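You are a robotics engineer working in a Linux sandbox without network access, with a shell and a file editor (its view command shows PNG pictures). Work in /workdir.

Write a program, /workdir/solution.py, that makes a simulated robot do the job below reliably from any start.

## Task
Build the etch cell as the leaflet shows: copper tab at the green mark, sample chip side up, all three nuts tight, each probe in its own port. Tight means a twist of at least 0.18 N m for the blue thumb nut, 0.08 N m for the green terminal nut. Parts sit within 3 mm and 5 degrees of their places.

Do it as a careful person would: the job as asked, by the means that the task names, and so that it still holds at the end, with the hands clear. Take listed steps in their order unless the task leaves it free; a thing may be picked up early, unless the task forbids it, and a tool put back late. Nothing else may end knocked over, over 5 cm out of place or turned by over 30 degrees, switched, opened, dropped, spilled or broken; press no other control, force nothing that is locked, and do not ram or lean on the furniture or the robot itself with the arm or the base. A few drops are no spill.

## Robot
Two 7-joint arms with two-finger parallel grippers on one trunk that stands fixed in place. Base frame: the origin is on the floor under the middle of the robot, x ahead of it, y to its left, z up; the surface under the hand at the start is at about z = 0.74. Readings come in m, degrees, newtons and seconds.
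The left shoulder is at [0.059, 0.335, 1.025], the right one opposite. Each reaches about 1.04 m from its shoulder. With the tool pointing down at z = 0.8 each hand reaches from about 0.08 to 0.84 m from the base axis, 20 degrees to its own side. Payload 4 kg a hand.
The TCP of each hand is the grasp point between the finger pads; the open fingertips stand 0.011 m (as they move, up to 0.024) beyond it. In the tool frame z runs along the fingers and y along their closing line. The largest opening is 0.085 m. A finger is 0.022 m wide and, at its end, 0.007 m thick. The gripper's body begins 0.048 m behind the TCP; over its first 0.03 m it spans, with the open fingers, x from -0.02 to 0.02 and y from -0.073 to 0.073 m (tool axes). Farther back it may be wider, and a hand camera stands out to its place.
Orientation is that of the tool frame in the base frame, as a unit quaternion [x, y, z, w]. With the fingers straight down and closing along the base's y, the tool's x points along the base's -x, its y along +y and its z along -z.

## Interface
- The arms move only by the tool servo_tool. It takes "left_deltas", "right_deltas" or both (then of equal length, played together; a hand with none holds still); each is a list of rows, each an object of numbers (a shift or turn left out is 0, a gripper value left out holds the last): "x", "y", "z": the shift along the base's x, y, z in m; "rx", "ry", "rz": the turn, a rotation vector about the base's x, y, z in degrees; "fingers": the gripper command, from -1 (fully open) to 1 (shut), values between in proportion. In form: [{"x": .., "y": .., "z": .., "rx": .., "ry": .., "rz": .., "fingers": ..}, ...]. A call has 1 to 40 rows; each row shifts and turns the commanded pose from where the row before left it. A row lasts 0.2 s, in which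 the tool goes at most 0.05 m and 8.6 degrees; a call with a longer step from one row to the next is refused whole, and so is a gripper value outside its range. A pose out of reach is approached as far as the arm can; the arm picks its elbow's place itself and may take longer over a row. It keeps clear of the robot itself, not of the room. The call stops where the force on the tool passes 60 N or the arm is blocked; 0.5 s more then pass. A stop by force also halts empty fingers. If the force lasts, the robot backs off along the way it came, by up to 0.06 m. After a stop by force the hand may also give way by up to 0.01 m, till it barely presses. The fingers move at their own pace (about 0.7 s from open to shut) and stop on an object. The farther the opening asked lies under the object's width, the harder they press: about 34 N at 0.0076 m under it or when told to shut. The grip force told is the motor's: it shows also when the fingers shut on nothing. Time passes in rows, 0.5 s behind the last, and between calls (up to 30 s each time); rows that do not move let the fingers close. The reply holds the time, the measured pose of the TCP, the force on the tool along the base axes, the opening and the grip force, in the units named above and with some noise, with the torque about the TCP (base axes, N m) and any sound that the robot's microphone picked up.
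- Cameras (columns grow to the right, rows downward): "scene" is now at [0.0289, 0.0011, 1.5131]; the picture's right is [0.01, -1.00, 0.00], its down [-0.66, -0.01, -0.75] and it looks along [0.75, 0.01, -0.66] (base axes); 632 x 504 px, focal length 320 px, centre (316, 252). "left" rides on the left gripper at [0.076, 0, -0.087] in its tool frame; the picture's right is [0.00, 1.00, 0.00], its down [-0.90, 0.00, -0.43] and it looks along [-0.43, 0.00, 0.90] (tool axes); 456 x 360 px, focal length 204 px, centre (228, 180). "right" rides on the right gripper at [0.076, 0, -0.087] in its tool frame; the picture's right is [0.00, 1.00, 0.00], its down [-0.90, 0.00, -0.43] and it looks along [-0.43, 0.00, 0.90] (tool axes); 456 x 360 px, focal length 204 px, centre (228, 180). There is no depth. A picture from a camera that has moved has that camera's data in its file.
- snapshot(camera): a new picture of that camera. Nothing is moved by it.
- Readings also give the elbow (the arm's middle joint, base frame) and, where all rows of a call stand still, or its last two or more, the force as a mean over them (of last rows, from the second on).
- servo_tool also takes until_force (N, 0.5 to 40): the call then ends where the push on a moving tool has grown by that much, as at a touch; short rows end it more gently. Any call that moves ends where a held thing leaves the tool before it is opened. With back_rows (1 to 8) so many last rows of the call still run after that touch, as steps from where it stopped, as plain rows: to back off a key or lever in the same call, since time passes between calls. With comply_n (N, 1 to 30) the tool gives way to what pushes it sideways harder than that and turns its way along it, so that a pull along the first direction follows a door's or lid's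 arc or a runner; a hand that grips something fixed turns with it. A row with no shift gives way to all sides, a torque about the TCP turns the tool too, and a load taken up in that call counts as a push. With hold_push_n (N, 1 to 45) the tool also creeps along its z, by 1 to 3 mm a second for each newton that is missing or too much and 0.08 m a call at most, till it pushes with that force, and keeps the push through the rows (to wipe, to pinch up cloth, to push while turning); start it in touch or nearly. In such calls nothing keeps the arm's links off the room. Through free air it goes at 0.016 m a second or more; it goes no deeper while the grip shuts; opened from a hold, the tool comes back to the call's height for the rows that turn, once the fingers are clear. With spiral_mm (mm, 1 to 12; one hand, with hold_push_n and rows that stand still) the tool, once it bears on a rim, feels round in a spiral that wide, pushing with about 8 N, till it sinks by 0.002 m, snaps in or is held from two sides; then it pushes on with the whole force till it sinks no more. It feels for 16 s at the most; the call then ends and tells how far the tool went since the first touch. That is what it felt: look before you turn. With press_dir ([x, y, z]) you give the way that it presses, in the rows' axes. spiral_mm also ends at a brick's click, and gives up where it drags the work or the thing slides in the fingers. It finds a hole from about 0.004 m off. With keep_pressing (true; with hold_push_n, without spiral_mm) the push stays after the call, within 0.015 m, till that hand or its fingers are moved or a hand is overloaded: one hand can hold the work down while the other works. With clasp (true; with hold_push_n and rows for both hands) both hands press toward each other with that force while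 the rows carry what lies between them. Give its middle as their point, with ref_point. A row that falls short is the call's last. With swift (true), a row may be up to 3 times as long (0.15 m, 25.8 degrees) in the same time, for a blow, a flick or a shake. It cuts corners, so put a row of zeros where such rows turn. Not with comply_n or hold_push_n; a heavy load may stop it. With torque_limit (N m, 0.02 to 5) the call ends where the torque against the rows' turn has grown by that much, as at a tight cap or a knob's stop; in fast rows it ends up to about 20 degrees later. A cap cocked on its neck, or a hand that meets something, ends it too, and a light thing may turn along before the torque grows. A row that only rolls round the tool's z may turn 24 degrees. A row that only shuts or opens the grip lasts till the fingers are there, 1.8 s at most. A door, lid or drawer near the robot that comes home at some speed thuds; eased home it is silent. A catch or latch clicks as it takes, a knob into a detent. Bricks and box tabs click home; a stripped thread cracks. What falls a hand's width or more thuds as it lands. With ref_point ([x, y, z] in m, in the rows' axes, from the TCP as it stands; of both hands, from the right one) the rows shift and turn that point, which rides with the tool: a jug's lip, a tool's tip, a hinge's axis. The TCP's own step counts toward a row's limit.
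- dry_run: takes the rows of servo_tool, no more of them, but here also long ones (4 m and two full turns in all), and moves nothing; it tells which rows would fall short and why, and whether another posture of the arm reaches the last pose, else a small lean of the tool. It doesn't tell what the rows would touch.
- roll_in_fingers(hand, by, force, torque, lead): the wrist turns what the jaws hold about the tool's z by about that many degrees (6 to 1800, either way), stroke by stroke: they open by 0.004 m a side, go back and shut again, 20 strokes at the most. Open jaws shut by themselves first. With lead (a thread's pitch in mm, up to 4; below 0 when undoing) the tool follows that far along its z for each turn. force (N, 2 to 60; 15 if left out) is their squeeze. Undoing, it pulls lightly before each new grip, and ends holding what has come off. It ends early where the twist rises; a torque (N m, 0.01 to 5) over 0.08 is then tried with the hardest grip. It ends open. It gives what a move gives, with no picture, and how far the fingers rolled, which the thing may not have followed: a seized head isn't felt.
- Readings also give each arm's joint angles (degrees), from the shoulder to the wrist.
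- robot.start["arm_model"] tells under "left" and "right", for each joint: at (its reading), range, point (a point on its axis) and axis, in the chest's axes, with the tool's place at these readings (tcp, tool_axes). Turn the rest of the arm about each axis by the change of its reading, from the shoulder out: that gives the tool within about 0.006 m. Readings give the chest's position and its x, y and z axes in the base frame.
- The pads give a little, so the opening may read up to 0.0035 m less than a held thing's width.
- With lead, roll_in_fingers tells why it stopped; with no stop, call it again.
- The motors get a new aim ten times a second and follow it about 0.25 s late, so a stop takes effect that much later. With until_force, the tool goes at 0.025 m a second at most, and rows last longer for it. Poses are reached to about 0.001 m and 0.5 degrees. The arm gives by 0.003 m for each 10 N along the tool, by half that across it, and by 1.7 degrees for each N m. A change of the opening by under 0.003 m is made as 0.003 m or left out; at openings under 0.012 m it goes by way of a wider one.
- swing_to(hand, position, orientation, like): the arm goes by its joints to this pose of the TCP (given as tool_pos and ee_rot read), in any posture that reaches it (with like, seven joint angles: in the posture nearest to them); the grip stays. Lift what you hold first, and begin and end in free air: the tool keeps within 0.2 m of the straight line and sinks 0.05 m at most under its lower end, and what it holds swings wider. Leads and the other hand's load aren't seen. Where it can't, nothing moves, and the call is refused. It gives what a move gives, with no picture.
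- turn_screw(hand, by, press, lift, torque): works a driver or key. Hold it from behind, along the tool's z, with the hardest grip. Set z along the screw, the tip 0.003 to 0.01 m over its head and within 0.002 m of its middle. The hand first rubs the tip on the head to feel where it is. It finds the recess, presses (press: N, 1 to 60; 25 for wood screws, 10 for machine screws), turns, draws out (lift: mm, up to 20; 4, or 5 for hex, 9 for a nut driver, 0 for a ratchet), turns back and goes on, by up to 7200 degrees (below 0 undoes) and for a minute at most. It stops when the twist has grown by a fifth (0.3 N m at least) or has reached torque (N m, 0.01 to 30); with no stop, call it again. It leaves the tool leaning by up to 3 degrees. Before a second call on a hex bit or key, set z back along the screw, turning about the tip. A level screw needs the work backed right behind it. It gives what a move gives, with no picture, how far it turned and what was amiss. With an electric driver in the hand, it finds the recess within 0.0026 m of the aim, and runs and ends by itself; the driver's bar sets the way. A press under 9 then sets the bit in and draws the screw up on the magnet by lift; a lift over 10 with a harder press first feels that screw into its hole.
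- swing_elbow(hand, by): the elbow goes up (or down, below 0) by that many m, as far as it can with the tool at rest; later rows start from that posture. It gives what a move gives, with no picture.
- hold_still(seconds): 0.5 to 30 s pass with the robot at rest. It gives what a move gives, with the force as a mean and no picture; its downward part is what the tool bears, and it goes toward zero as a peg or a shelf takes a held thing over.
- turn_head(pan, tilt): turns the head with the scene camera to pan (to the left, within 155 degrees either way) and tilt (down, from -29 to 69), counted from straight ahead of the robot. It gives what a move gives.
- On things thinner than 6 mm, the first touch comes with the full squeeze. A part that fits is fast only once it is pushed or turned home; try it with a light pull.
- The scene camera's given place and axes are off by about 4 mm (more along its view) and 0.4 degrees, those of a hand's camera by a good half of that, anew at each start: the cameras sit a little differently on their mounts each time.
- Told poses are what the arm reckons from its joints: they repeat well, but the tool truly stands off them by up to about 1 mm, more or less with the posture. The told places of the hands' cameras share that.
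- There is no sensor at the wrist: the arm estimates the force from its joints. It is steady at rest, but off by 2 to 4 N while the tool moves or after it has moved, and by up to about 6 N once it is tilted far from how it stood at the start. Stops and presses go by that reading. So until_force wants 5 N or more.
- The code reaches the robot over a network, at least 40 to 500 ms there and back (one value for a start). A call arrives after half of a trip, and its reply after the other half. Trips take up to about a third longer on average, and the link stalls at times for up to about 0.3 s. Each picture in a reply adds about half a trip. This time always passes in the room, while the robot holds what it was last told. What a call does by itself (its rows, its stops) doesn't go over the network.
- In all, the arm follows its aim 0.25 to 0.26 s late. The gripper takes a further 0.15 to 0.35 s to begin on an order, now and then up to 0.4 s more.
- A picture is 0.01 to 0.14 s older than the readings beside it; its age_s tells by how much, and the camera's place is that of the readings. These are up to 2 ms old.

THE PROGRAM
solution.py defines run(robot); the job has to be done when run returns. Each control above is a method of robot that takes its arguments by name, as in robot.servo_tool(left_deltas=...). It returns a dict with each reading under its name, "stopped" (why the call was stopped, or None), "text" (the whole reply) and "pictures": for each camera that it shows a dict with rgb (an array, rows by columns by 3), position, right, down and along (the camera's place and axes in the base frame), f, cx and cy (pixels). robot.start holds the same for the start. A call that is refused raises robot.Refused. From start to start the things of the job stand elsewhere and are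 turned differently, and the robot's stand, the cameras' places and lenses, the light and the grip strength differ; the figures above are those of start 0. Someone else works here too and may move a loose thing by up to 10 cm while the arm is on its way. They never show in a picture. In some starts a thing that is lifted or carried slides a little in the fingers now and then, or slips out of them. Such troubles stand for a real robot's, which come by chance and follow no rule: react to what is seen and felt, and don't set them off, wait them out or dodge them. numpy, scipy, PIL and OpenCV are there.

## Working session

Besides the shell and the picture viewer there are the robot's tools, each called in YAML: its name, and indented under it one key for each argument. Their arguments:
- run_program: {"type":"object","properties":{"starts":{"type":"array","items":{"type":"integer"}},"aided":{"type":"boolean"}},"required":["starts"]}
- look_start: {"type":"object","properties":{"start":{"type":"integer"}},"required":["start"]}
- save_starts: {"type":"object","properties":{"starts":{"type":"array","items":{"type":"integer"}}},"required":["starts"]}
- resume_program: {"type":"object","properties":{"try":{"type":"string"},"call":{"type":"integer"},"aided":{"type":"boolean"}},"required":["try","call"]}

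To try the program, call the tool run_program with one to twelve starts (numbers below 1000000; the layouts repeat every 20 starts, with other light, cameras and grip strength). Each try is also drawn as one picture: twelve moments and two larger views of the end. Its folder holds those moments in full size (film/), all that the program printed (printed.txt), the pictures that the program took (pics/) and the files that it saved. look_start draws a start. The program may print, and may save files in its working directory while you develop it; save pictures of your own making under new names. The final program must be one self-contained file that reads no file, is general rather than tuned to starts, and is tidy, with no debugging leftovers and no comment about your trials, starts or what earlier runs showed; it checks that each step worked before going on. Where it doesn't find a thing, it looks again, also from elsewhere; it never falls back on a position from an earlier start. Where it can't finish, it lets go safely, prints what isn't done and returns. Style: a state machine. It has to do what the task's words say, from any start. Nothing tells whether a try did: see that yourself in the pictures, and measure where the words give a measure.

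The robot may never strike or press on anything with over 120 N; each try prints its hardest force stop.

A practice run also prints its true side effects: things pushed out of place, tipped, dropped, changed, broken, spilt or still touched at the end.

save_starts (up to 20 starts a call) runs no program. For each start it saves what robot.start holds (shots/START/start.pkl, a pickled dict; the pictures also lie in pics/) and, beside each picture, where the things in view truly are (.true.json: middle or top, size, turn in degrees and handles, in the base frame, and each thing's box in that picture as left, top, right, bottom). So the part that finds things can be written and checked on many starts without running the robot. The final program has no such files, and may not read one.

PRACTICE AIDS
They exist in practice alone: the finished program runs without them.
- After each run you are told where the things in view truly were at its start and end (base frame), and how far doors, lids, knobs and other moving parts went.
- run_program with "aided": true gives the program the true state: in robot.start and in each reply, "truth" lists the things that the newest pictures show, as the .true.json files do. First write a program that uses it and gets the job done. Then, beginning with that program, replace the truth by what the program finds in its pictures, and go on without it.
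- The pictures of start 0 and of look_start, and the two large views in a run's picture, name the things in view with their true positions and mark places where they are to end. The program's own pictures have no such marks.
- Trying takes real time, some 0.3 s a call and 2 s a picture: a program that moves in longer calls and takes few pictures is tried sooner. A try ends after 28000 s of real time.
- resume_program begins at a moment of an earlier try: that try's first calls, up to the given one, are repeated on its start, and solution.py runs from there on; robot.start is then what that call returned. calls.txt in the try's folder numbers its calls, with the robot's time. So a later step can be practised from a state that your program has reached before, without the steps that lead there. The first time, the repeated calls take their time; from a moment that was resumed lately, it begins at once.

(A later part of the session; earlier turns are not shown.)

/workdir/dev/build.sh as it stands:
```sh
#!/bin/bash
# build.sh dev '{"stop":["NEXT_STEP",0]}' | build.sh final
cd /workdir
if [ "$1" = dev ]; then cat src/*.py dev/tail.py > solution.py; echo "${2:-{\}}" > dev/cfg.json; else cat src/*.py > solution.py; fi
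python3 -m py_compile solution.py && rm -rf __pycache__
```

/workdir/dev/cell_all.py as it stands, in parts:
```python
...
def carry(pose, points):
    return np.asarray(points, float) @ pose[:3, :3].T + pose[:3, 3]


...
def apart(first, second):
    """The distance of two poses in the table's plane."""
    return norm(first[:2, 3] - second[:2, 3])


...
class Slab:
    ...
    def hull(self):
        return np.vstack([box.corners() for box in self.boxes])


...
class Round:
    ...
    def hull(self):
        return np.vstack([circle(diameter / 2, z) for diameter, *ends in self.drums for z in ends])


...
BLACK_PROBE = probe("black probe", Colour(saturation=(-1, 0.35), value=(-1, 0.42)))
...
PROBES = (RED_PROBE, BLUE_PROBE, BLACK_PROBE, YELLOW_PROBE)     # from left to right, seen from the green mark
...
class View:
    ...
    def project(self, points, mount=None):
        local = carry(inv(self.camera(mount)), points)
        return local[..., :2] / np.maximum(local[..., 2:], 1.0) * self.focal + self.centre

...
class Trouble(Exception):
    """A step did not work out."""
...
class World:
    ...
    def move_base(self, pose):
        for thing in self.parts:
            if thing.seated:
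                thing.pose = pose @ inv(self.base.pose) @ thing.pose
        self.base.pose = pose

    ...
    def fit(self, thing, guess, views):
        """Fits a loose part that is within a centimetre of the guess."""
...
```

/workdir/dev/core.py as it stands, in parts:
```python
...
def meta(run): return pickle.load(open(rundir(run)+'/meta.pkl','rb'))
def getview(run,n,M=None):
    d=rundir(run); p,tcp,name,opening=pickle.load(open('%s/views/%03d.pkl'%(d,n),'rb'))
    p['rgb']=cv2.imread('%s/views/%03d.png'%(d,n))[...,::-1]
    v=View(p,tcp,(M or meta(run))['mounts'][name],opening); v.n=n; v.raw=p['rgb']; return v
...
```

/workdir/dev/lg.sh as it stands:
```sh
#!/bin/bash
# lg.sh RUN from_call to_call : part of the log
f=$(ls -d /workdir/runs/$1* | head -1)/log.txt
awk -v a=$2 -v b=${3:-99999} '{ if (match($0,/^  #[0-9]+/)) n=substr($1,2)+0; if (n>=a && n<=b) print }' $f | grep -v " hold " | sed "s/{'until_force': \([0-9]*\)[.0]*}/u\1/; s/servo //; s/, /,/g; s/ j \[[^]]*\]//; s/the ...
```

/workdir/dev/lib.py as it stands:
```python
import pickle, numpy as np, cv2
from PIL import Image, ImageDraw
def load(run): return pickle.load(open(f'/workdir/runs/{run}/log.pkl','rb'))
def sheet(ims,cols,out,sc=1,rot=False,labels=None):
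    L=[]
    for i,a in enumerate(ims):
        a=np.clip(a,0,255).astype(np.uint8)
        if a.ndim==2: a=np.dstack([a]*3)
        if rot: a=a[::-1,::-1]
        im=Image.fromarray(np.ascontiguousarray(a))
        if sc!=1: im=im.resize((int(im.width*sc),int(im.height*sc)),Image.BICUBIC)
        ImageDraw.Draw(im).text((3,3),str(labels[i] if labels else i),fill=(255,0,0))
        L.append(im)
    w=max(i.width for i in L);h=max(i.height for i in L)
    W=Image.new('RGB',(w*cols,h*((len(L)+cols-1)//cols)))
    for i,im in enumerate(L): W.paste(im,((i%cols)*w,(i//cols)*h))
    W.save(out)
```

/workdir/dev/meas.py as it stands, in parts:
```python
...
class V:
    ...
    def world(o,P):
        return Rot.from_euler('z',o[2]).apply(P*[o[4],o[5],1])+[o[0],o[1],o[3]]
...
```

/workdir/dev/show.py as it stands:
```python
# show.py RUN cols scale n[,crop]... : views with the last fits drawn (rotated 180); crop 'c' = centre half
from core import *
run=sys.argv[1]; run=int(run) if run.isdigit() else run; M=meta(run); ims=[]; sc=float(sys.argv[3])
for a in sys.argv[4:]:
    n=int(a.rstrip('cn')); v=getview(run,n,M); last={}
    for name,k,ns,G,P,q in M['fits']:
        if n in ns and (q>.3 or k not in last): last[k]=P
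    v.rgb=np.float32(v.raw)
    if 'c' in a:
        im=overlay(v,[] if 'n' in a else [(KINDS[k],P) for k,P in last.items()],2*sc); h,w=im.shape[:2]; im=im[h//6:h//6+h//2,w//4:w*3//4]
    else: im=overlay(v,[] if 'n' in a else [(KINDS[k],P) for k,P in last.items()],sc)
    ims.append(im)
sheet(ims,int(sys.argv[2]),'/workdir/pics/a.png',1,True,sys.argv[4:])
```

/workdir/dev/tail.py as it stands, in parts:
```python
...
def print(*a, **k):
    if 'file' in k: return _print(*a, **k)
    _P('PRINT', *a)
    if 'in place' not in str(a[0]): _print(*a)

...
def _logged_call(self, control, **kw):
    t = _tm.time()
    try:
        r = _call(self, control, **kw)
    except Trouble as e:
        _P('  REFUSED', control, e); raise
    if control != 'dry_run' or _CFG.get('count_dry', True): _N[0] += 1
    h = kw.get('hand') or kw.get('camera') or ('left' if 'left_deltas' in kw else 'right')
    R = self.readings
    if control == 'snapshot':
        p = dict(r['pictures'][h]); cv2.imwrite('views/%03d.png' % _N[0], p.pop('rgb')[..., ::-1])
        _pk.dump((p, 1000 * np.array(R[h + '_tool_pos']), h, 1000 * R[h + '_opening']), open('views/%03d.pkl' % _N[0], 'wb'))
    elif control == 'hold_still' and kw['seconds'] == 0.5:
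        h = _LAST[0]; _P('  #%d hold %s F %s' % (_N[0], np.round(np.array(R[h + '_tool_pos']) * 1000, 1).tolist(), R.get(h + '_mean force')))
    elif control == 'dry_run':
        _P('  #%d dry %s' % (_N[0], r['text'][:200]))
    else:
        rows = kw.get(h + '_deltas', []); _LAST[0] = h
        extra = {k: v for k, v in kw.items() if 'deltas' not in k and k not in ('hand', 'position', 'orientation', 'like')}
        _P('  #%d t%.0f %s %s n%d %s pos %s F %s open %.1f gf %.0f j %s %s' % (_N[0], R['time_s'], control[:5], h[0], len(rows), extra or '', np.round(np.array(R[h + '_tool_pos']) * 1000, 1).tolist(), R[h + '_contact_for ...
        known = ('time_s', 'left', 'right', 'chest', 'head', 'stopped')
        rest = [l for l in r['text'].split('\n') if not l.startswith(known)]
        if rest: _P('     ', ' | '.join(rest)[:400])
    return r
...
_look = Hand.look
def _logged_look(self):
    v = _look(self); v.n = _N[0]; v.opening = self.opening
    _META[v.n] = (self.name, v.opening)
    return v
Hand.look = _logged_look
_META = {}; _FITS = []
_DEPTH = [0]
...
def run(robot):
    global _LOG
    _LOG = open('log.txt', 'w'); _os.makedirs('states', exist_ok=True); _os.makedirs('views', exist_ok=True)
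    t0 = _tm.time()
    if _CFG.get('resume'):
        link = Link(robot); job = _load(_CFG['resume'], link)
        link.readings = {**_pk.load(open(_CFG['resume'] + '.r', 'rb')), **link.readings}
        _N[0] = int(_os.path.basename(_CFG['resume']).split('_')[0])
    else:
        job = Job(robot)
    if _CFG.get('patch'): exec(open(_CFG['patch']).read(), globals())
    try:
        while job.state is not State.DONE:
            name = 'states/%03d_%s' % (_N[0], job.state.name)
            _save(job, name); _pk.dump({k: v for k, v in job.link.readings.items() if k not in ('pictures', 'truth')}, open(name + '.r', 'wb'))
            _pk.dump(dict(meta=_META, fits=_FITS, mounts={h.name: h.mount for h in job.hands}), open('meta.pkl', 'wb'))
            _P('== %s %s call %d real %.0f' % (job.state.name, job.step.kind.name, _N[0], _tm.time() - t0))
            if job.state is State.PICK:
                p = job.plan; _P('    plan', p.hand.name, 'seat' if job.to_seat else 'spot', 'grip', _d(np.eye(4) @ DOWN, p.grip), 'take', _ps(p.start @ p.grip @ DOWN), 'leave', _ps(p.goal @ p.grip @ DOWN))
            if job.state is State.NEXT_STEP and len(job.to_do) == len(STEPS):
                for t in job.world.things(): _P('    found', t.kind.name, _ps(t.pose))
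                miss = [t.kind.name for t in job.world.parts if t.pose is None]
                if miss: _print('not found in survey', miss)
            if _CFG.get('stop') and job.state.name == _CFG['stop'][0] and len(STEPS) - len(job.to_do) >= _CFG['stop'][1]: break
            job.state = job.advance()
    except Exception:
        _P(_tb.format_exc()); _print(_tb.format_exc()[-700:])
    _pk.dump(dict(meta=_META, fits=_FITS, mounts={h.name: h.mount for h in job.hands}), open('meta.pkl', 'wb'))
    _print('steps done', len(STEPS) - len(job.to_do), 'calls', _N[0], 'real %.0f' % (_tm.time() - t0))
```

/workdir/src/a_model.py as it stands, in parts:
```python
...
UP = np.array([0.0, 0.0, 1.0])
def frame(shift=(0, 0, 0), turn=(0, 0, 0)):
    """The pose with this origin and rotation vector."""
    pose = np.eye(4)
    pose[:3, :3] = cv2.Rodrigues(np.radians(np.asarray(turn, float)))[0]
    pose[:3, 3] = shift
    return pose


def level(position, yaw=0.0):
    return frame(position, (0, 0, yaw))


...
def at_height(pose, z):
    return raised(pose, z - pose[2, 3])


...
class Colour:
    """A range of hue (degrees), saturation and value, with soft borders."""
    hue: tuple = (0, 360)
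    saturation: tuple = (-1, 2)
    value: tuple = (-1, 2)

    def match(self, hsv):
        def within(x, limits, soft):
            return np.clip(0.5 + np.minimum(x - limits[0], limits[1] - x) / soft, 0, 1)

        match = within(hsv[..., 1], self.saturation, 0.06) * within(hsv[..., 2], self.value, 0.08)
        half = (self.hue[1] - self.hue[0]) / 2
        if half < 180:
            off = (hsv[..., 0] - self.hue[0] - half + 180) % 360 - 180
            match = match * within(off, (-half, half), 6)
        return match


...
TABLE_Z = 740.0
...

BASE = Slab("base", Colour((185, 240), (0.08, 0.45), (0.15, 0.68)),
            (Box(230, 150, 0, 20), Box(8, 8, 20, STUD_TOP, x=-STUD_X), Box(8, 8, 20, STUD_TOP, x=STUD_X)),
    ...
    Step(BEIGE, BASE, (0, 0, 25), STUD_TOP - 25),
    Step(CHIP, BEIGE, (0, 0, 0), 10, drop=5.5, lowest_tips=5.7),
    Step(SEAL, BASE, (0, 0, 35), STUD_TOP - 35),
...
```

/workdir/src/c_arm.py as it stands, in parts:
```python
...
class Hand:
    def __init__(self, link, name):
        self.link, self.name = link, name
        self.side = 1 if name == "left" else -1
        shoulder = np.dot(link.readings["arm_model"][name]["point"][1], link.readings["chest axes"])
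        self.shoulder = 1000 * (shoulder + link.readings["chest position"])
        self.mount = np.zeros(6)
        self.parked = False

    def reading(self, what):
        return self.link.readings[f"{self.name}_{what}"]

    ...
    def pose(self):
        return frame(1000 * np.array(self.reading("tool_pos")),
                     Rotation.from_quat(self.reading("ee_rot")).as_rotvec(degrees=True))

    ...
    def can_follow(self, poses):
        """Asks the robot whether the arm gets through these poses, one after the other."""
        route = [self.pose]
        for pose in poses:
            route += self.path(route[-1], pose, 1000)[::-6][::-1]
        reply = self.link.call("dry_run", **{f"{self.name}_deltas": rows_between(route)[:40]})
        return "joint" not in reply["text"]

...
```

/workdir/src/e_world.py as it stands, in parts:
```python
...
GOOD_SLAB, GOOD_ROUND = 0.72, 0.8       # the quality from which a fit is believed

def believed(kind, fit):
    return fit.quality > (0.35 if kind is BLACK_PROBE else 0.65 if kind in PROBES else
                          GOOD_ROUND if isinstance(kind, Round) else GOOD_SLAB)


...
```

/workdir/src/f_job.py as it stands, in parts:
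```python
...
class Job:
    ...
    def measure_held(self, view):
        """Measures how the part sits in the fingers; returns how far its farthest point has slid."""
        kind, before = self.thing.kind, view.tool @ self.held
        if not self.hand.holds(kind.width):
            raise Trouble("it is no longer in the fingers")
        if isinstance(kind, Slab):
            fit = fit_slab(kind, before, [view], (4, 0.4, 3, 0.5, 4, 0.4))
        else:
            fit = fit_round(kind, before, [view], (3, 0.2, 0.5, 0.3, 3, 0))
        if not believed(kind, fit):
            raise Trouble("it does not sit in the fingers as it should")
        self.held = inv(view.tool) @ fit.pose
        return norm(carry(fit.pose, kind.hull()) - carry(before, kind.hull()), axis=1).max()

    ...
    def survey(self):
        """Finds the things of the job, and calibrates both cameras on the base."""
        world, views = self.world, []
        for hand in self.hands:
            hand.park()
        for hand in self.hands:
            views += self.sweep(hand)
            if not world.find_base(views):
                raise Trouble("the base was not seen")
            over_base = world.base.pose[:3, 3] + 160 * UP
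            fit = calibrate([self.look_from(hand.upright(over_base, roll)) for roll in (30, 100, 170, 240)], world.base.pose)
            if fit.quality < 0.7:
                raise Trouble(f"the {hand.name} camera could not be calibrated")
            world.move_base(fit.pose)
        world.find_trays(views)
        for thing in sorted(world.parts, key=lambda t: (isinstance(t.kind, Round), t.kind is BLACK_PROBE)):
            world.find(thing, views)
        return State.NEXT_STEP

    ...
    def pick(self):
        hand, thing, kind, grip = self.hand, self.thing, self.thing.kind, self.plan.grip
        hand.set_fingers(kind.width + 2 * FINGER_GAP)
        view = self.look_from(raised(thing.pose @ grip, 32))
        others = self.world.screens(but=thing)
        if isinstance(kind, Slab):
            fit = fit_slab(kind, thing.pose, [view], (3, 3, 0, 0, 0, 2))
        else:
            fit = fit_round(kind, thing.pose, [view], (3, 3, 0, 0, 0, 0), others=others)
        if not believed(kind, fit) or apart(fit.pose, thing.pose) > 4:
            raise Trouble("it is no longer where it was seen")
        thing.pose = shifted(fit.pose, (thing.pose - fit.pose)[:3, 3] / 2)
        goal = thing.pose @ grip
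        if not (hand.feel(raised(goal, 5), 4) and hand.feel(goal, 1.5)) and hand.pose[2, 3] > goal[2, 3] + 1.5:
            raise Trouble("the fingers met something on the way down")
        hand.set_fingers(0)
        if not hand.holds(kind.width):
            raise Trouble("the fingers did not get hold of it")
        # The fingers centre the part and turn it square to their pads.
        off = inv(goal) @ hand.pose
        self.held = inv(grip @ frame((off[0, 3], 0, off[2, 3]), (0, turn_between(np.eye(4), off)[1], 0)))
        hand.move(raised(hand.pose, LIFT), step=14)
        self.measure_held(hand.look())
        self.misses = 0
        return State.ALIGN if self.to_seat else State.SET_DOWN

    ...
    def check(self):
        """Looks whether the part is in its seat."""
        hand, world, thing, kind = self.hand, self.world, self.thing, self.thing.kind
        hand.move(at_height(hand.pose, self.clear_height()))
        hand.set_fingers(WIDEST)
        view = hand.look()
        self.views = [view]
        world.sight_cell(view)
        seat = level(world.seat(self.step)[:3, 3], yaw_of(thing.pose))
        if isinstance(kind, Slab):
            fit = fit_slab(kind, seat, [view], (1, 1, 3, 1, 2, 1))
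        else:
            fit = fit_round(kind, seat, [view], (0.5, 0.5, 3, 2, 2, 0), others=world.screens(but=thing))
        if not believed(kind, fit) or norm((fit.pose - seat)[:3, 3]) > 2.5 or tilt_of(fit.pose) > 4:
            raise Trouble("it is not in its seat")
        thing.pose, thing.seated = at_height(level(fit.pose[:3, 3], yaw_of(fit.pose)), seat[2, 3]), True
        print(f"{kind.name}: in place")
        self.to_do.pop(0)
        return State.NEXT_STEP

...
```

```bash
cd /workdir/dev && ls ../shots | tr '\n' ' '; ls ../shots/0 ../shots/0/pics; cat > t9.py <<'E'
from core import *
M=meta(7); v=getview(7,6,M)
print(v.raw[130,100],v.raw[100,100], v.raw[200,300], v.raw[340,228], v.raw[340:355,200:260].reshape(-1,3).mean(0))
pose=M['fits'][0][4]
px=v.project(carry(pose,[(0,0,20),(40,30,20),(-40,30,20)])); print(px,[v.raw[int(p[1]),int(p[0])] for p in px])
for s in sorted(os.listdir('../shots'),key=int):
    out=[]
    for h in ('left','right'):
        f=glob.glob('../shots/%s/pics/*%s.png'%(s,h))[0]
        im=cv2.imread(f)[...,::-1].astype(float)
        g=im[335:356,190:266].reshape(-1,3).mean(0)
        out.append('%s %s %s'%(h,np.round(g,1),np.round(g/g[1],2)))
    print(s,*out)
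E
python3 t9.py
```

```text
0 1 10 11 12 13 14 15 16 17 18 19 2 3 4 5 6 7 8 9 ../shots/0:
pics
start.pkl

../shots/0/pics:
000_left.json
000_left.png
000_left.true.json
000_right.json
000_right.png
000_right.true.json
000_scene.json
000_scene.png
000_scene.true.json
[85 92 95] [90 95 99] [109 147 133] [35 31 26] [34.31 31.58 26.84]
[[115.25 145.95]
 [151.12 155.71]
 [106.38 108.36]] [array([85, 90, 94], dtype=uint8), array([87, 92, 96], dtype=uint8), array([89, 95, 99], dtype=uint8)]
0 left [32.6 33.1 31.4] [0.99 1.   0.95] right [30.5 32.5 31.8] [0.94 1.   0.98]
1 left [23.5 25.2 25.5] [0.93 1.   1.01] right [29.4 31.1 29.8] [0.95 1.   0.96]
2 left [30.8 30.1 29.2] [1.02 1.   0.97] right [27.1 28.7 28.2] [0.95 1.   0.99]
3 left [25.1 28.2 29.2] [0.89 1.   1.04] right [23.3 27.1 28.4] [0.86 1.   1.05]
4 left [26.6 28.  27.4] [0.95 1.   0.98] right [30.3 30.9 29.4] [0.98 1.   0.95]
5 left [25.  26.3 27.5] [0.95 1.   1.05] right [26.3 29.9 31.9] [0.88 1.   1.07]
6 left [29.6 30.7 29.6] [0.97 1.   0.96] right [25.1 25.  23.4] [1.01 1.   0.94]
7 left [29.2 30.8 30.6] [0.95 1.   0.99] right [29.1 29.6 29.5] [0.98 1.   1.  ]
8 left [29.3 30.3 29.8] [0.97 1.   0.98] right [26.8 31.1 32.7] [0.86 1.   1.05]
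9 left [32.3 31.8 30.3] [1.02 1.   0.95] right [28.9 31.1 31.9] [0.93 1.   1.03]
10 left [22.8 24.1 24.1] [0.95 1.   1.  ] right [28.3 29.8 30.4] [0.95 1.   1.02]
11 left [23.5 25.4 26.3] [0.93 1.   1.03] right [21.3 28.3 31.2] [0.75 1.   1.1 ]
12 left [23.4 26.7 28.7] [0.87 1.   1.07] right [22.  24.8 25.3] [0.89 1.   1.02]
13 left [26.6 29.4 30.1] [0.9  1.   1.02] right [32.9 38.6 41.6] [0.85 1.   1.08]
14 left [65.7 83.9 99.9] [0.78 1.   1.19] right [28.7 29.4 27.3] [0.98 1.   0.93]
15 left [27.5 30.7 33.3] [0.89 1.   1.08] right [21.6 23.  23.8] [0.94 1.   1.03]
16 left [29.3 30.7 30.7] [0.95 1.   1.  ] right [25.6 27.2 27.6] [0.94 1.   1.02]
17 left [36.5 41.2 44.3] [0.89 1.   1.08] right [16.9 20.2 23.7] [0.84 1.   1.17]
18 left [25.5 27.1 28.1] [0.94 1.   1.04] right [21.5 23.7 25.4] [0.9  1.   1.07]
19 left [20.6 23.1 23.7] [0.89 1.   1.02] right [24.6 25.8 25.7] [0.95 1.   0.99]
```

```bash
cd /workdir && python3 - <<'E'
import re
p='src/a_model.py'; s=open(p).read()
s=s.replace('''    """A range of hue (degrees), saturation and value, with soft borders."""''','''    """A range of hue (degrees), saturation and value, with soft borders. Greys suit any hue."""''')
s=s.replace("match = match * within(off, (-half, half), 6)","match = match * np.maximum(within(off, (-half, half), 6), within(hsv[..., 1], (-1, 0.1), 0.06))")
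s=s.replace("Colour((185, 240), (0.08, 0.45), (0.15, 0.68))","Colour((185, 240), (-1, 0.45), (0.15, 0.68))")
open(p,'w').write(s)
p='src/c_arm.py'; s=open(p).read()
s=s.replace('''        return "joint" not in reply["text"]''','''        return f"{self.name} hand would fall short" not in reply''')
open(p,'w').write(s)
E
grep -h "dry" runs/00*/log.txt | head -5; grep -rh "fall short" runs/00[2-5]*/printed.txt | head -3 | cut -c1-400
dev/build.sh dev '{}'
```

```text
  #44 dry every row is in reach
```

run_program:
  starts: [2]

```text
start 2: the program ran to its end; ended at 277 s after 139 calls; force stops 0; side effects: w cell sample is still touched; picture: runs/008_start2/film.png
truly, at the start (base frame, m): etch cell base middle [0.676, -0.035, 0.779], turned -85.0 degrees; copper contact plate middle [0.564, 0.269, 0.765], turned -90.0 degrees; beige sample plate middle [0.665, 0.269, 0.761], turned -90.0 degrees; purple chip sample middle [0.518, 0.189, 0.753], turned -90.0 degrees; black seal plate middle [0.743, 0.27, 0.758], turned -90.0 degrees; white cell body middle [0.685, -0.295, 0.775], turned -90.0 degrees; orange spacer ring middle [0.509, -0.259, 0.75], turned 151.0 degrees; orange spacer ring middle [0.611, -0.389, 0.75], turned 65.0 degrees; grey cell lid middle [0.595, -0.233, 0.756], turned -90.0 degrees; red counter electrode middle [0.762, -0.317, 0.787], turned -90.0 degrees; blue reference electrode middle [0.762, -0.229, 0.787], turned -90.0 degrees; black heat probe middle [0.762, -0.361, 0.787], turned -90.0 degrees; yellow gas tube middle [0.762, -0.273, 0.787], turned -90.0 degrees; blue thumb nut middle [0.535, -0.323, 0.756], turned 90.0 degrees; blue thumb nut middle [0.559, -0.39, 0.756], turned 135.0 degrees; green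 terminal nut middle [0.518, 0.349, 0.756], turned 90.0 degrees
truly, at the end (base frame, m): etch cell base middle [0.676, -0.035, 0.779], turned -85.0 degrees; copper contact plate middle [0.652, -0.038, 0.77], turned -85.0 degrees; beige sample plate middle [0.676, -0.035, 0.771], turned -85.0 degrees; purple chip sample middle [0.523, 0.189, 0.753], turned -91.0 degrees; black seal plate middle [0.743, 0.27, 0.758], turned -90.0 degrees; white cell body middle [0.685, -0.295, 0.775], turned -90.0 degrees; orange spacer ring middle [0.509, -0.259, 0.75], turned 151.0 degrees; orange spacer ring middle [0.611, -0.389, 0.75], turned 65.0 degrees; grey cell lid middle [0.595, -0.233, 0.756], turned -90.0 degrees; blue thumb nut middle [0.535, -0.323, 0.756], turned 90.0 degrees; blue thumb nut middle [0.559, -0.39, 0.756], turned 135.0 degrees; green terminal nut middle [0.518, 0.349, 0.756], turned 90.0 degrees; plate parts board middle [0.633, 0.269, 0.748], turned -90.0 degrees; probe parts board middle [0.64, -0.295, 0.767], turned -90.0 degrees
purple chip sample: the fingers did not get hold of it
steps done 2 calls 139 real 312
```

```bash
cd /workdir && dev/lg.sh 008 40 200 190 | grep -v "    \(slab\|round\|any\) .*\[6,9" | tail -110
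```

```text
    found cell tray [641.0 -295.1 740.0 y-90.1 t0.0]
    found leaflet [641.0 -295.1 740.0 y-90.1 t0.0]
    found copper plate [587.4 268.9 756.0 y-90.0 t0.0]
    found beige sample plate [664.3 269.2 756.0 y90.0 t0.0]
    found purple chip sample [517.3 188.2 748.0 y0.0 t0.0]
    found black seal plate [742.3 269.1 756.0 y90.1 t0.0]
    found white cell body [685.8 -295.5 748.0 y89.9 t0.0]
    found orange ring [611.8 -389.4 748.0 y0.0 t0.0]
    found orange ring [509.5 -259.3 748.0 y0.0 t0.0]
    found blue thumb nut [535.8 -323.2 748.0 y0.0 t0.0]
    found blue thumb nut [560.0 -390.7 748.0 y0.0 t0.0]
    found green terminal nut [517.4 349.1 748.0 y0.0 t0.0]
    found grey lid [595.9 -233.4 748.0 y90.0 t0.0]
    found red probe [762.0 -317.4 750.0 y0.0 t0.0]
    found blue probe [762.4 -230.2 750.0 y0.0 t0.0]
    found black probe [761.0 -361.5 750.0 y0.0 t0.0]
    found yellow probe [800.1 -283.9 703.7 y-2.3 t22.3]
== LOCATE copper plate call 53 real 123
  #54 t138 swing r n0  pos [420.0,-519.5,979.8] F [0.8,-0.2,2.2] open 85.2 gf 0 
  #55 t139 l n1  pos [420.0,520.2,980.2] F [-0.4,0.9,-2.1] open 85.2 gf 0 
  #56 t142 l n13  pos [639.0,277.5,889.7] F [-0.1,0.6,-1.2] open 85.2 gf 0 
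  #59 t146 l n5  pos [538.8,290.3,890.4] F [-1.1,1.0,0.1] open 85.2 gf 0 
    slab copper plate [58,61] q1.00 [587.2 269.3 755.2 y-90.0 t0.0] d(-0.31 -0.20 -0.82 | 0.0 0.0 -0.0)
== CHOOSE copper plate call 61 real 157
  #62 dry every row is in reach
== PICK copper plate call 62 real 158
    plan left seat grip (27.00 -0.00 -23.62 | -0.0 -0.0 -180.0) take [587.2 296.3 779.6 y90.0 t0.0] leave [674.8 -8.9 784.1 y95.0 t0.0]
  #63 t150 l n1  pos [539.3,290.0,890.3] F [-0.7,1.0,-0.2] open 46.4 gf 0 
  #64 t152 l n6  pos [587.6,295.4,811.7] F [-0.7,1.4,1.6] open 46.4 gf 0 
    slab copper plate [66] q0.96 [587.2 268.9 756.0 y-89.9 t0.0] d(0.33 -0.05 0.00 | 0.0 -0.0 0.1)
  #67 t156 l n7 u7 pos [587.9,296.5,783.8] F [0.5,1.8,-0.8] open 46.4 gf 0 
  #68 t158 l n3 u7 pos [587.2,295.9,780.1] F [1.1,2.6,-0.4] open 46.4 gf 0 
  #69 t160 l n1  pos [587.2,296.0,780.3] F [1.5,2.6,-0.3] open 36.0 gf 22 
  #70 t162 l n7  pos [587.1,296.3,835.2] F [0.0,-0.3,-4.5] open 36.0 gf 22 
    slab copper plate [72] q1.00 [587.3 269.3 809.5 y-89.8 t0.6] d(-0.02 -0.04 -1.02 | -0.6 0.3 -0.2)
== ALIGN copper plate call 72 real 174
  #73 t169 l n22  pos [674.0,-9.1,870.3] F [-1.0,0.3,-4.2] open 36.0 gf 22 
    slab copper plate [75] q0.90 [676.9 -36.1 844.6 y-84.7 t0.4] d(0.07 0.01 -0.42 | -0.7 0.3 0.0)
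    slab base [75] q0.97 [675.7 -35.9 738.8 y-85.0 t0.0] d(-0.00 -1.49 -1.69 | 0.0 0.0 -0.0)
  #76 t173 l n6 u7 pos [673.7,-8.5,848.6] F [-0.5,1.5,-3.5] open 36.0 gf 22 
    slab copper plate [78] q0.90 [676.0 -36.0 822.9 y-85.2 t0.5] d(0.00 -0.02 -0.06 | -0.1 0.1 0.0)
    slab base [78] q0.91 [675.8 -35.9 738.7 y-85.0 t0.0] d(-0.00 0.19 -0.09 | 0.0 0.0 0.0)
== INSERT copper plate call 78 real 189
  #79 t178 l n12 u7 pos [673.0,-8.9,835.4] F [-0.3,1.6,-3.6] open 36.0 gf 22 
    slab copper plate [81] q0.89 [676.1 -36.1 809.9 y-84.7 t0.2] d(0.01 0.01 -0.11 | -0.2 0.2 0.0)
  #82 t185 l n17 u9 pos [673.0,-8.4,787.5] F [-0.2,-0.5,-1.8] open 36.0 gf 22 
  #83 t186 l n4 u7 pos [672.8,-8.9,786.4] F [0.4,1.8,1.1] open 36.0 gf 22 
  #84 t189 l n1  pos [672.5,-8.9,786.3] F [0.3,1.3,0.1] open 45.6 gf 0 
  #85 t190 l n4 u7 pos [672.4,-9.2,796.7] F [0.4,0.2,-1.2] open 45.6 gf 0 
== CHECK copper plate call 85 real 211
  #86 t192 l n4  pos [672.6,-9.2,869.8] F [0.5,1.6,-1.0] open 45.6 gf 0 
  #87 t194 l n1  pos [672.6,-9.3,870.1] F [0.5,1.7,-0.9] open 85.2 gf 0 
    slab base [89] q0.98 [675.7 -34.9 738.9 y-85.0 t0.0] d(-1.00 -0.00 0.21 | 0.0 0.0 0.0)
    slab copper plate [89] q0.94 [675.3 -35.8 759.5 y-85.0 t0.9] d(0.87 -0.56 0.58 | -0.5 0.8 0.3)
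PRINT copper plate: in place
== NEXT_STEP beige sample plate call 89 real 217
== LOCATE beige sample plate call 89 real 217
  #90 t197 l n1  pos [672.6,-9.3,870.1] F [0.5,1.7,-0.9] open 85.2 gf 0 
  #91 t200 l n11  pos [715.9,279.1,885.9] F [-0.8,1.8,-1.0] open 85.2 gf 0 
  #94 t204 l n5  pos [616.1,290.1,886.8] F [1.4,0.3,-1.2] open 85.2 gf 0 
    slab beige sample plate [93,96] q1.00 [664.3 269.2 755.1 y90.0 t0.2] d(-0.00 -0.00 -0.91 | -0.1 -0.1 -0.0)
== CHOOSE beige sample plate call 96 real 227
  #97 dry every row is in reach
== PICK beige sample plate call 97 real 227
    plan left seat grip (-3.27 0.00 -23.54 | 0.0 10.0 0.0) take [664.3 272.4 779.5 y90.0 t10.0] leave [675.5 -31.7 787.4 y95.0 t10.0]
  #98 t208 l n1  pos [616.1,290.0,885.6] F [0.5,0.5,-1.1] open 58.4 gf 0 
  #99 t210 l n8  pos [664.9,272.0,811.5] F [0.6,0.5,0.3] open 58.4 gf 0 
    slab beige sample plate [101] q1.00 [664.1 269.2 756.0 y90.0 t0.0] d(0.10 0.28 0.00 | 0.0 0.0 0.0)
  #102 t214 l n7 u7 pos [664.0,272.7,784.5] F [0.7,0.5,-1.1] open 58.4 gf 0 
  #103 t216 l n4 u7 pos [663.9,273.0,779.6] F [0.9,1.6,0.2] open 58.4 gf 0 
  #104 t218 l n1  pos [664.3,272.3,780.4] F [1.1,1.7,-0.7] open 48.0 gf 22 
  #105 t220 l n7  pos [664.1,272.2,834.5] F [-0.1,-0.6,-2.2] open 48.0 gf 22 
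    slab beige sample plate [107] q0.99 [664.3 269.3 809.0 y90.3 t0.3] d(0.12 -0.01 -1.07 | 0.4 -0.0 0.6)
== ALIGN beige sample plate call 107 real 248
  #108 t228 l n22  pos [675.3,-32.3,882.5] F [1.0,-0.3,-2.1] open 48.0 gf 22 
    slab beige sample plate [110] q0.98 [675.9 -35.1 857.2 y95.0 t0.6] d(-0.06 -0.06 -0.20 | 0.0 0.2 -0.0)
    slab base [110] q0.97 [675.9 -35.3 738.8 y-85.0 t0.0] d(0.40 0.07 -0.12 | 0.0 0.0 -0.0)
  #111 t232 l n9 u7 pos [674.9,-32.5,847.9] F [-0.1,0.6,-2.5] open 48.0 gf 22 
    slab beige sample plate [113] q0.99 [675.3 -35.8 822.8 y95.0 t0.1] d(0.00 0.03 0.04 | 0.1 -0.1 0.0)
    slab base [113] q0.95 [675.6 -35.2 738.7 y-85.0 t0.0] d(-0.09 -0.20 -0.04 | 0.0 0.0 0.0)
== INSERT beige sample plate call 113 real 266
  #114 t237 l n11 u7 pos [675.0,-33.1,835.8] F [-1.2,-1.1,-1.6] open 48.0 gf 22 
    slab beige sample plate [116] q0.97 [675.5 -36.0 810.3 y95.0 t0.2] d(-0.00 0.03 0.34 | -0.1 -0.3 0.0)
  #117 t243 l n15 u9 pos [675.3,-31.6,792.5] F [1.1,-2.8,-2.0] open 48.0 gf 22 
  #118 t245 l n4 u7 pos [675.6,-31.9,790.5] F [1.0,-1.2,0.2] open 48.0 gf 22 
  #119 t246 l n1  pos [675.3,-31.7,788.2] F [1.5,0.3,-1.1] open 57.6 gf 0 
  #120 t248 l n4 u7 pos [675.1,-31.5,800.7] F [0.4,0.7,-1.5] open 57.6 gf 0 
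== CHECK beige sample plate call 120 real 287
  #121 t250 l n4  pos [674.6,-31.9,869.7] F [0.8,-0.4,-0.9] open 57.6 gf 0 
  #122 t251 l n1  pos [674.7,-31.8,870.1] F [0.7,-0.1,-1.2] open 85.2 gf 0 
    slab base [124] q1.00 [675.5 -35.3 738.9 y-85.0 t0.0] d(0.01 -0.11 0.19 | 0.0 0.0 -0.0)
    slab beige sample plate [124] q0.95 [675.9 -34.7 764.9 y95.0 t0.3] d(0.51 -0.37 1.01 | -0.2 -0.3 -0.0)
PRINT beige sample plate: in place
== NEXT_STEP purple chip sample call 124 real 291
== LOCATE purple chip sample call 124 real 291
  #125 t254 l n1  pos [674.7,-31.8,870.1] F [0.6,-0.2,-1.2] open 85.2 gf 0 
  #126 t257 l n10  pos [569.2,187.7,869.7] F [0.2,0.0,-0.8] open 85.2 gf 0 
  #129 t261 l n5  pos [474.1,217.2,869.7] F [0.8,0.5,-0.6] open 85.2 gf 0 
    any purple chip sample [128,131] q0.95 [517.1 189.1 745.6 y0.0 t0.0] d(-0.24 0.87 -2.43 | 0.0 0.0 0.0)
== CHOOSE purple chip sample call 131 real 300
  #132 dry every row is in reach
== PICK purple chip sample call 132 real 302
    plan left seat grip (-2.16 0.00 -29.68 | 0.0 5.0 0.0) take [517.1 191.2 777.7 y90.0 t5.0] leave [674.6 -32.9 799.1 y125.0 t5.0]
  #133 t266 l n1  pos [474.5,217.0,869.6] F [0.8,0.4,-0.9] open 40.4 gf 0 
  #134 t269 l n10  pos [516.8,191.9,809.8] F [0.3,0.6,0.4] open 40.4 gf 0 
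    round purple chip sample [136] q0.95 [517.5 189.0 748.0 y90.0 t0.0] d(-0.03 -0.43 0.00 | 0.0 0.0 0.0)
  #137 t273 l n7 u7 pos [517.1,190.8,782.1] F [-0.2,0.0,0.4] open 40.4 gf 0 
  #138 t275 l n3 u7 pos [517.3,191.9,777.7] F [-0.3,0.7,0.2] open 40.4 gf 0 
  #139 t277 l n1  pos [518.2,190.9,781.5] F [0.0,1.2,4.7] open 0.0 gf 12 
== RECOVER purple chip sample call 139 real 312
```

```bash
cd /workdir && grep -E "probe|calib" runs/008_start2/log.txt | cut -c1-170 | head -30; cd dev && python3 show.py 8 2 1 34 37 136c 124
```

```text
    calibrate [ 1.    0.55 -0.7  -0.09  0.15  0.07] [675.6 -35.5 739.1 y-85.0 t0.0] q0.99
    calibrate [-3.14  1.13 -1.02  0.04  0.05 -0.1 ] [677.1 -35.8 740.5 y-85.0 t0.0] q0.99
    round red probe [32] q0.00 [762.3 -230.2 750.0 y0.0 t0.0] d(-0.75 -0.99 0.00 | 0.0 0.0 0.0)
    round red probe [38, 35] q0.88 [762.0 -317.4 750.0 y0.0 t0.0] d(-0.98 -0.16 0.00 | 0.0 0.0 0.0)
    round red probe [41, 38, 35] q0.00 [762.3 -361.4 750.0 y0.0 t0.0] d(-0.70 -0.22 0.00 | 0.0 0.0 0.0)
    round blue probe [32] q0.75 [762.4 -230.2 750.0 y0.0 t0.0] d(-0.70 -0.95 0.00 | 0.0 0.0 0.0)
    round blue probe [41, 38, 35] q0.00 [762.3 -361.4 750.0 y0.0 t0.0] d(-0.70 -0.22 0.00 | 0.0 0.0 0.0)
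    round yellow probe [41, 38, 35] q0.18 [762.3 -361.4 750.0 y0.0 t0.0] d(-0.70 -0.22 0.00 | 0.0 0.0 0.0)
    any yellow probe [38] q0.00 [809.4 -316.6 697.3 y0.0 t0.0] d(2.58 3.88 -1.67 | 0.0 0.0 0.0)
    any yellow probe [38, 32] q0.80 [800.1 -283.9 703.7 y-2.3 t22.3] d(13.56 20.21 4.66 | 21.6 -5.7 -1.3)
    round black probe [41, 38, 35] q0.50 [761.0 -361.5 750.0 y0.0 t0.0] d(-1.91 -0.30 0.00 | 0.0 0.0 0.0)
    found red probe [762.0 -317.4 750.0 y0.0 t0.0]
    found blue probe [762.4 -230.2 750.0 y0.0 t0.0]
    found black probe [761.0 -361.5 750.0 y0.0 t0.0]
    found yellow probe [800.1 -283.9 703.7 y-2.3 t22.3]Traceback (most recent call last):
  File "/workdir/dev/show.py", line 5, in <module>
    n=int(a.rstrip('cn')); v=getview(run,n,M); last={}
                             ~~~~~~~^^^^^^^^^
  File "/workdir/dev/core.py", line 22, in getview
    d=rundir(run); p,tcp,name,opening=pickle.load(open('%s/views/%03d.pkl'%(d,n),'rb'))
                                                  ~~~~^^^^^^^^^^^^^^^^^^^^^^^^^^^^^^^^
FileNotFoundError: [Errno 2] No such file or directory: '/workdir/runs/008_start2/views/034.pkl'
```

```bash
cd /workdir/dev && python3 show.py 8 2 1 32 35 136c 124
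```

```text
(no output)
```

View /workdir/pics/a.png

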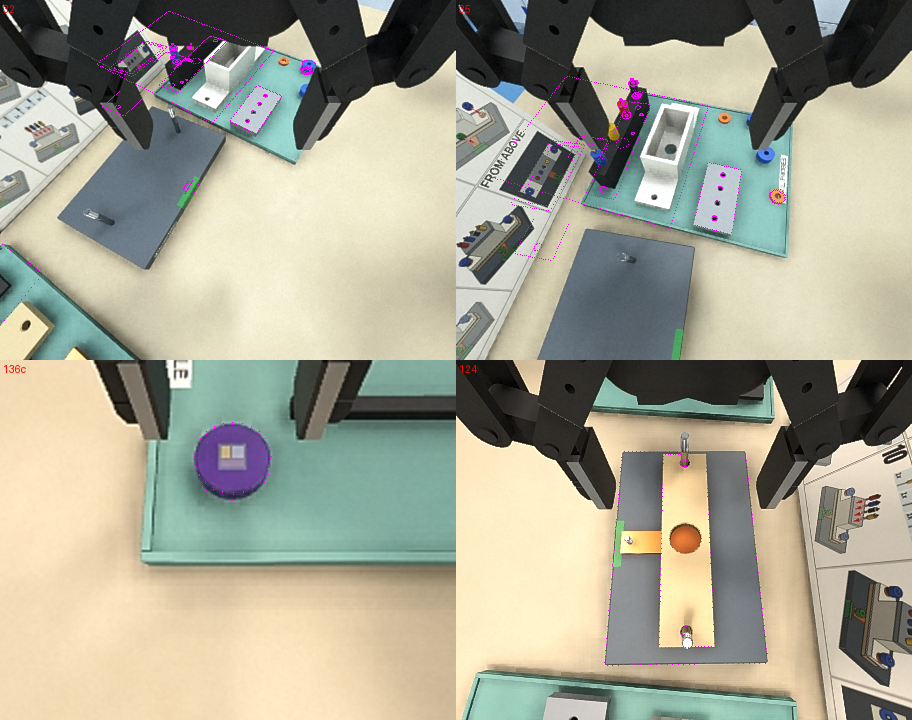

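```bash
cd /workdir && python3 - <<'E'
p='src/a_model.py'; s=open(p).read()
s=s.replace("drop=5.5, lowest_tips=5.7","drop=7, lowest_tips=3.8")
open(p,'w').write(s)
p='src/c_arm.py'; s=open(p).read()
s=s.replace('''        self.mount = np.zeros(6)
''','''        self.mount = np.zeros(6)    # the error of its camera's told place
        self.height_error = 0.0     # and of its own told height
''')
s=s.replace('''frame(1000 * np.array(self.reading("tool_pos")),''','''frame(1000 * np.array(self.reading("tool_pos")) - self.height_error * UP,''')
open(p,'w').write(s)
p='src/f_job.py'; s=open(p).read()
s=s.replace('''            world.move_base(fit.pose)
        world.find_trays''','''            hand.height_error += fit.pose[2, 3] - TABLE_Z
            world.move_base(at_height(fit.pose, TABLE_Z))
        world.find_trays''')
open(p,'w').write(s)
p='dev/tail.py'; s=open(p).read()
s=s.replace("_pk.dump((p, 1000 * np.array(R[h + '_tool_pos']), h,","_pk.dump((p, 1000 * np.array(R[h + '_tool_pos']) - _HE.get(h, 0) * UP, h,")
s=s.replace("    v = _look(self); v.n","    _HE[self.name] = self.height_error\n    v = _look(self); v.n")
s=s.replace("_META = {}; _FITS = []","_META = {}; _FITS = []; _HE = {}")
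open(p,'w').write(s)
E
cat > dev/p1.py <<'E'
job.hands[0].height_error=-0.9; job.hands[1].height_error=0.5
job.world.move_base(at_height(job.world.base.pose,740))
job.world.parts[-1].pose=level((762,-273,750))
E
sed -i "s/exec(open(_CFG\['patch'\]).read(), globals())/globals()['job'] = job; exec(open(_CFG['patch']).read(), globals())/" dev/tail.py
ls runs/008_start2/states | grep -v '\.r$' | tr '\n' ' '; sed -n 122,127p runs/008_start2/calls.txt | cut -c1-100
dev/build.sh dev '{"resume":"/workdir/runs/008_start2/states/124_NEXT_STEP","patch":"/workdir/dev/p1.py"}'
```

```text
000_SURVEY 053_LOCATE 053_NEXT_STEP 061_CHOOSE 062_PICK 072_ALIGN 078_INSERT 085_CHECK 089_LOCATE 089_NEXT_STEP 096_CHOOSE 097_PICK 107_ALIGN 113_INSERT 120_CHECK 124_LOCATE 124_NEXT_STEP 131_CHOOSE 132_PICK 139_RECOVER 122 251.0 s servo_tool
123 252.3 s hold_still
124 252.7 s snapshot
125 254.0 s servo_tool
126 256.8 s servo_tool
127 258.2 s hold_still
```

resume_program:
  try: "008_start2"
  call: 124

```text
start 2: the program ran to its end; ended at 287 s after 21 calls; force stops 0; side effects: w cell sample is still touched; picture: runs/009_start2/film.png
truly, at the start (base frame, m): etch cell base middle [0.676, -0.035, 0.779], turned -85.0 degrees; copper contact plate middle [0.564, 0.269, 0.765], turned -90.0 degrees; beige sample plate middle [0.665, 0.269, 0.761], turned -90.0 degrees; purple chip sample middle [0.518, 0.189, 0.753], turned -90.0 degrees; black seal plate middle [0.743, 0.27, 0.758], turned -90.0 degrees; white cell body middle [0.685, -0.295, 0.775], turned -90.0 degrees; orange spacer ring middle [0.509, -0.259, 0.75], turned 151.0 degrees; orange spacer ring middle [0.611, -0.389, 0.75], turned 65.0 degrees; grey cell lid middle [0.595, -0.233, 0.756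], turned -90.0 degrees; red counter electrode middle [0.762, -0.317, 0.787], turned -90.0 degrees; blue reference electrode middle [0.762, -0.229, 0.787], turned -90.0 degrees; black heat probe middle [0.762, -0.361, 0.787], turned -90.0 degrees; yellow gas tube middle [0.762, -0.273, 0.787], turned -90.0 degrees; blue thumb nut middle [0.535, -0.323, 0.756], turned 90.0 degrees; blue thumb nut middle [0.559, -0.39, 0.756], turned 135.0 degrees; green terminal nut middle [0.518, 0.349, 0.756], turned 90.0 degrees
truly, at the end (base frame, m): etch cell base middle [0.676, -0.035, 0.779], turned -85.0 degrees; copper contact plate middle [0.652, -0.038, 0.77], turned -85.0 degrees; beige sample plate middle [0.676, -0.035, 0.771], turned -85.0 degrees; purple chip sample middle [0.676, -0.035, 0.847], turned -55.0 degrees; black seal plate middle [0.743, 0.27, 0.758], turned -90.0 degrees; white cell body middle [0.685, -0.295, 0.775], turned -90.0 degrees; orange spacer ring middle [0.509, -0.259, 0.75], turned 151.0 degrees; orange spacer ring middle [0.611, -0.389, 0.75], turned 65.0 degrees; grey cell lid middle [0.595, -0.233, 0.756], turned -90.0 degrees; blue thumb nut middle [0.535, -0.323, 0.756], turned 90.0 degrees; blue thumb nut middle [0.559, -0.39, 0.756], turned 135.0 degrees; green terminal nut middle [0.518, 0.349, 0.756], turned 90.0 degrees; etch cell leaflet middle [0.911, -0.046, 0.873], turned -87.0 degrees; probe parts board middle [0.64, -0.295, 0.767], turned -90.0 degrees; plate parts board middle [0.633, 0.269, 0.748], turned -90.0 degrees
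purple chip sample: it does not sit in the fingers as it should
steps done 2 calls 145 real 38
```

```bash
cd /workdir && dev/lg.sh 009 124 200 190; cd dev;  python3 show.py 9 2 1 142c 145c 142cn 145cn
```

```text
  #125 t254 l n1  pos [674.7,-32.0,870.3] F [0.6,-0.2,-1.2] open 85.2 gf 0 
  #126 t257 l n10  pos [569.3,187.8,868.6] F [0.5,0.9,-0.6] open 85.2 gf 0 
  #129 t261 l n5  pos [474.6,217.8,869.6] F [1.5,0.3,-0.7] open 85.2 gf 0 
    any purple chip sample [128,131] q0.95 [517.0 189.2 746.6 y0.0 t0.0] d(-0.34 1.00 -1.39 | 0.0 0.0 0.0)
== CHOOSE purple chip sample call 131 real 9
  #132 dry every row is in reach
== PICK purple chip sample call 132 real 11
    plan left seat grip (-1.99 0.00 -27.78 | 0.0 5.0 0.0) take [517.0 191.2 775.8 y90.0 t5.0] leave [674.7 -33.1 799.8 y125.0 t5.0]
  #133 t266 l n1  pos [474.9,217.9,869.6] F [1.3,0.3,-0.7] open 40.4 gf 0 
  #134 t269 l n10  pos [516.8,191.2,806.5] F [-0.3,0.4,-0.7] open 40.4 gf 0 
    round purple chip sample [136] q0.94 [517.4 189.4 748.0 y90.0 t0.0] d(0.20 -0.42 0.00 | 0.0 0.0 0.0)
  #137 t273 l n7 u7 pos [517.3,191.5,779.3] F [0.0,0.7,0.9] open 40.4 gf 0 
  #138 t275 l n3 u7 pos [517.4,191.2,774.7] F [0.4,0.3,0.1] open 40.4 gf 0 
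  #139 t276 l n1  pos [517.4,191.2,774.7] F [0.5,0.3,0.2] open 30.0 gf 22 
  #140 t278 l n7  pos [517.3,191.4,829.9] F [-0.2,0.1,-2.1] open 30.0 gf 22 
    round purple chip sample [142] q0.87 [517.5 190.0 802.8 y90.2 t0.5] d(0.51 -0.05 -0.30 | 0.0 0.5 -0.0)
== ALIGN purple chip sample call 142 real 28
  #143 t285 l n20  pos [675.3,-33.7,869.2] F [-1.1,1.4,-1.7] open 30.0 gf 22 
    round purple chip sample [145] q0.79 [675.7 -35.0 842.3 y124.9 t1.7] d(-0.06 0.16 -0.20 | 0.0 1.6 -0.0)
PRINT purple chip sample: it does not sit in the fingers as it should
== RECOVER purple chip sample call 145 real 38
```

View /workdir/pics/a.png

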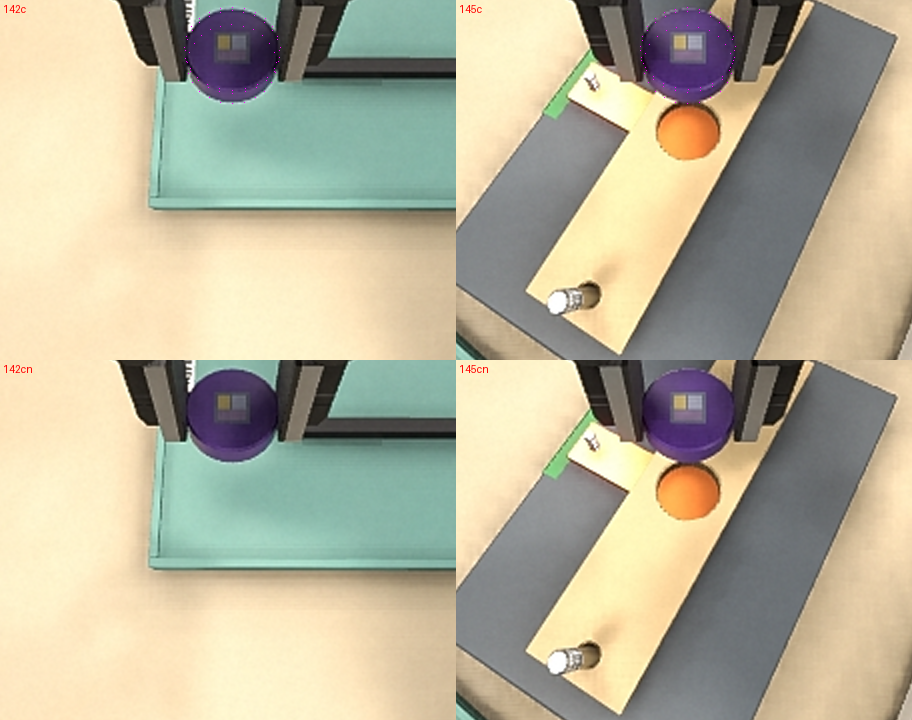

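```bash
cd /workdir && python3 - <<'E'
p='src/e_world.py'; s=open(p).read()
s=s.replace('''def believed(kind, fit):
    return fit.quality > (0.35 if kind is BLACK_PROBE else 0.65 if kind in PROBES else
                          GOOD_ROUND if isinstance(kind, Round) else GOOD_SLAB)
''','''def believed(kind, fit, expected=False):
    """Whether the fit is good enough; less will do where the part was expected."""
    good = 0.35 if kind is BLACK_PROBE else 0.65 if kind in PROBES else GOOD_ROUND if isinstance(kind, Round) else GOOD_SLAB
    return fit.quality > good * (0.75 if expected else 1) and carry(fit.pose, kind.hull())[:, 2].min() > TABLE_Z - 6
''')
open(p,'w').write(s)
p='src/f_job.py'; s=open(p).read()
s=s.replace('''        if not believed(kind, fit):
            raise Trouble("it does not sit''','''        if not believed(kind, fit, expected=True):
            raise Trouble("it does not sit''')
s=s.replace("if not believed(kind, fit) or apart(fit.pose, thing.pose) > 4:","if not believed(kind, fit, expected=True) or apart(fit.pose, thing.pose) > 4:")
s=s.replace("if not believed(kind, fit) or norm((fit.pose - seat)","if not believed(kind, fit, expected=True) or norm((fit.pose - seat)")
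open(p,'w').write(s)
E
cat > dev/res.sh <<'E'
#!/bin/bash
# res.sh RUN STATEFILE ['extra json'] : build for resuming
cd /workdir; d=$(ls -d runs/$1* | head -1); f=$(ls $d/states/$2* | grep -v '\.r$' | tail -1); echo $f
dev/build.sh dev "{\"resume\":\"/workdir/$f\"${3:+,$3}}"
E
chmod +x dev/res.sh; tail -3 runs/009_start2/calls.txt; dev/res.sh 009 142
```

```text
143 285.4 s servo_tool
144 286.7 s hold_still
145 287.1 s snapshot
runs/009_start2/states/142_ALIGN
```

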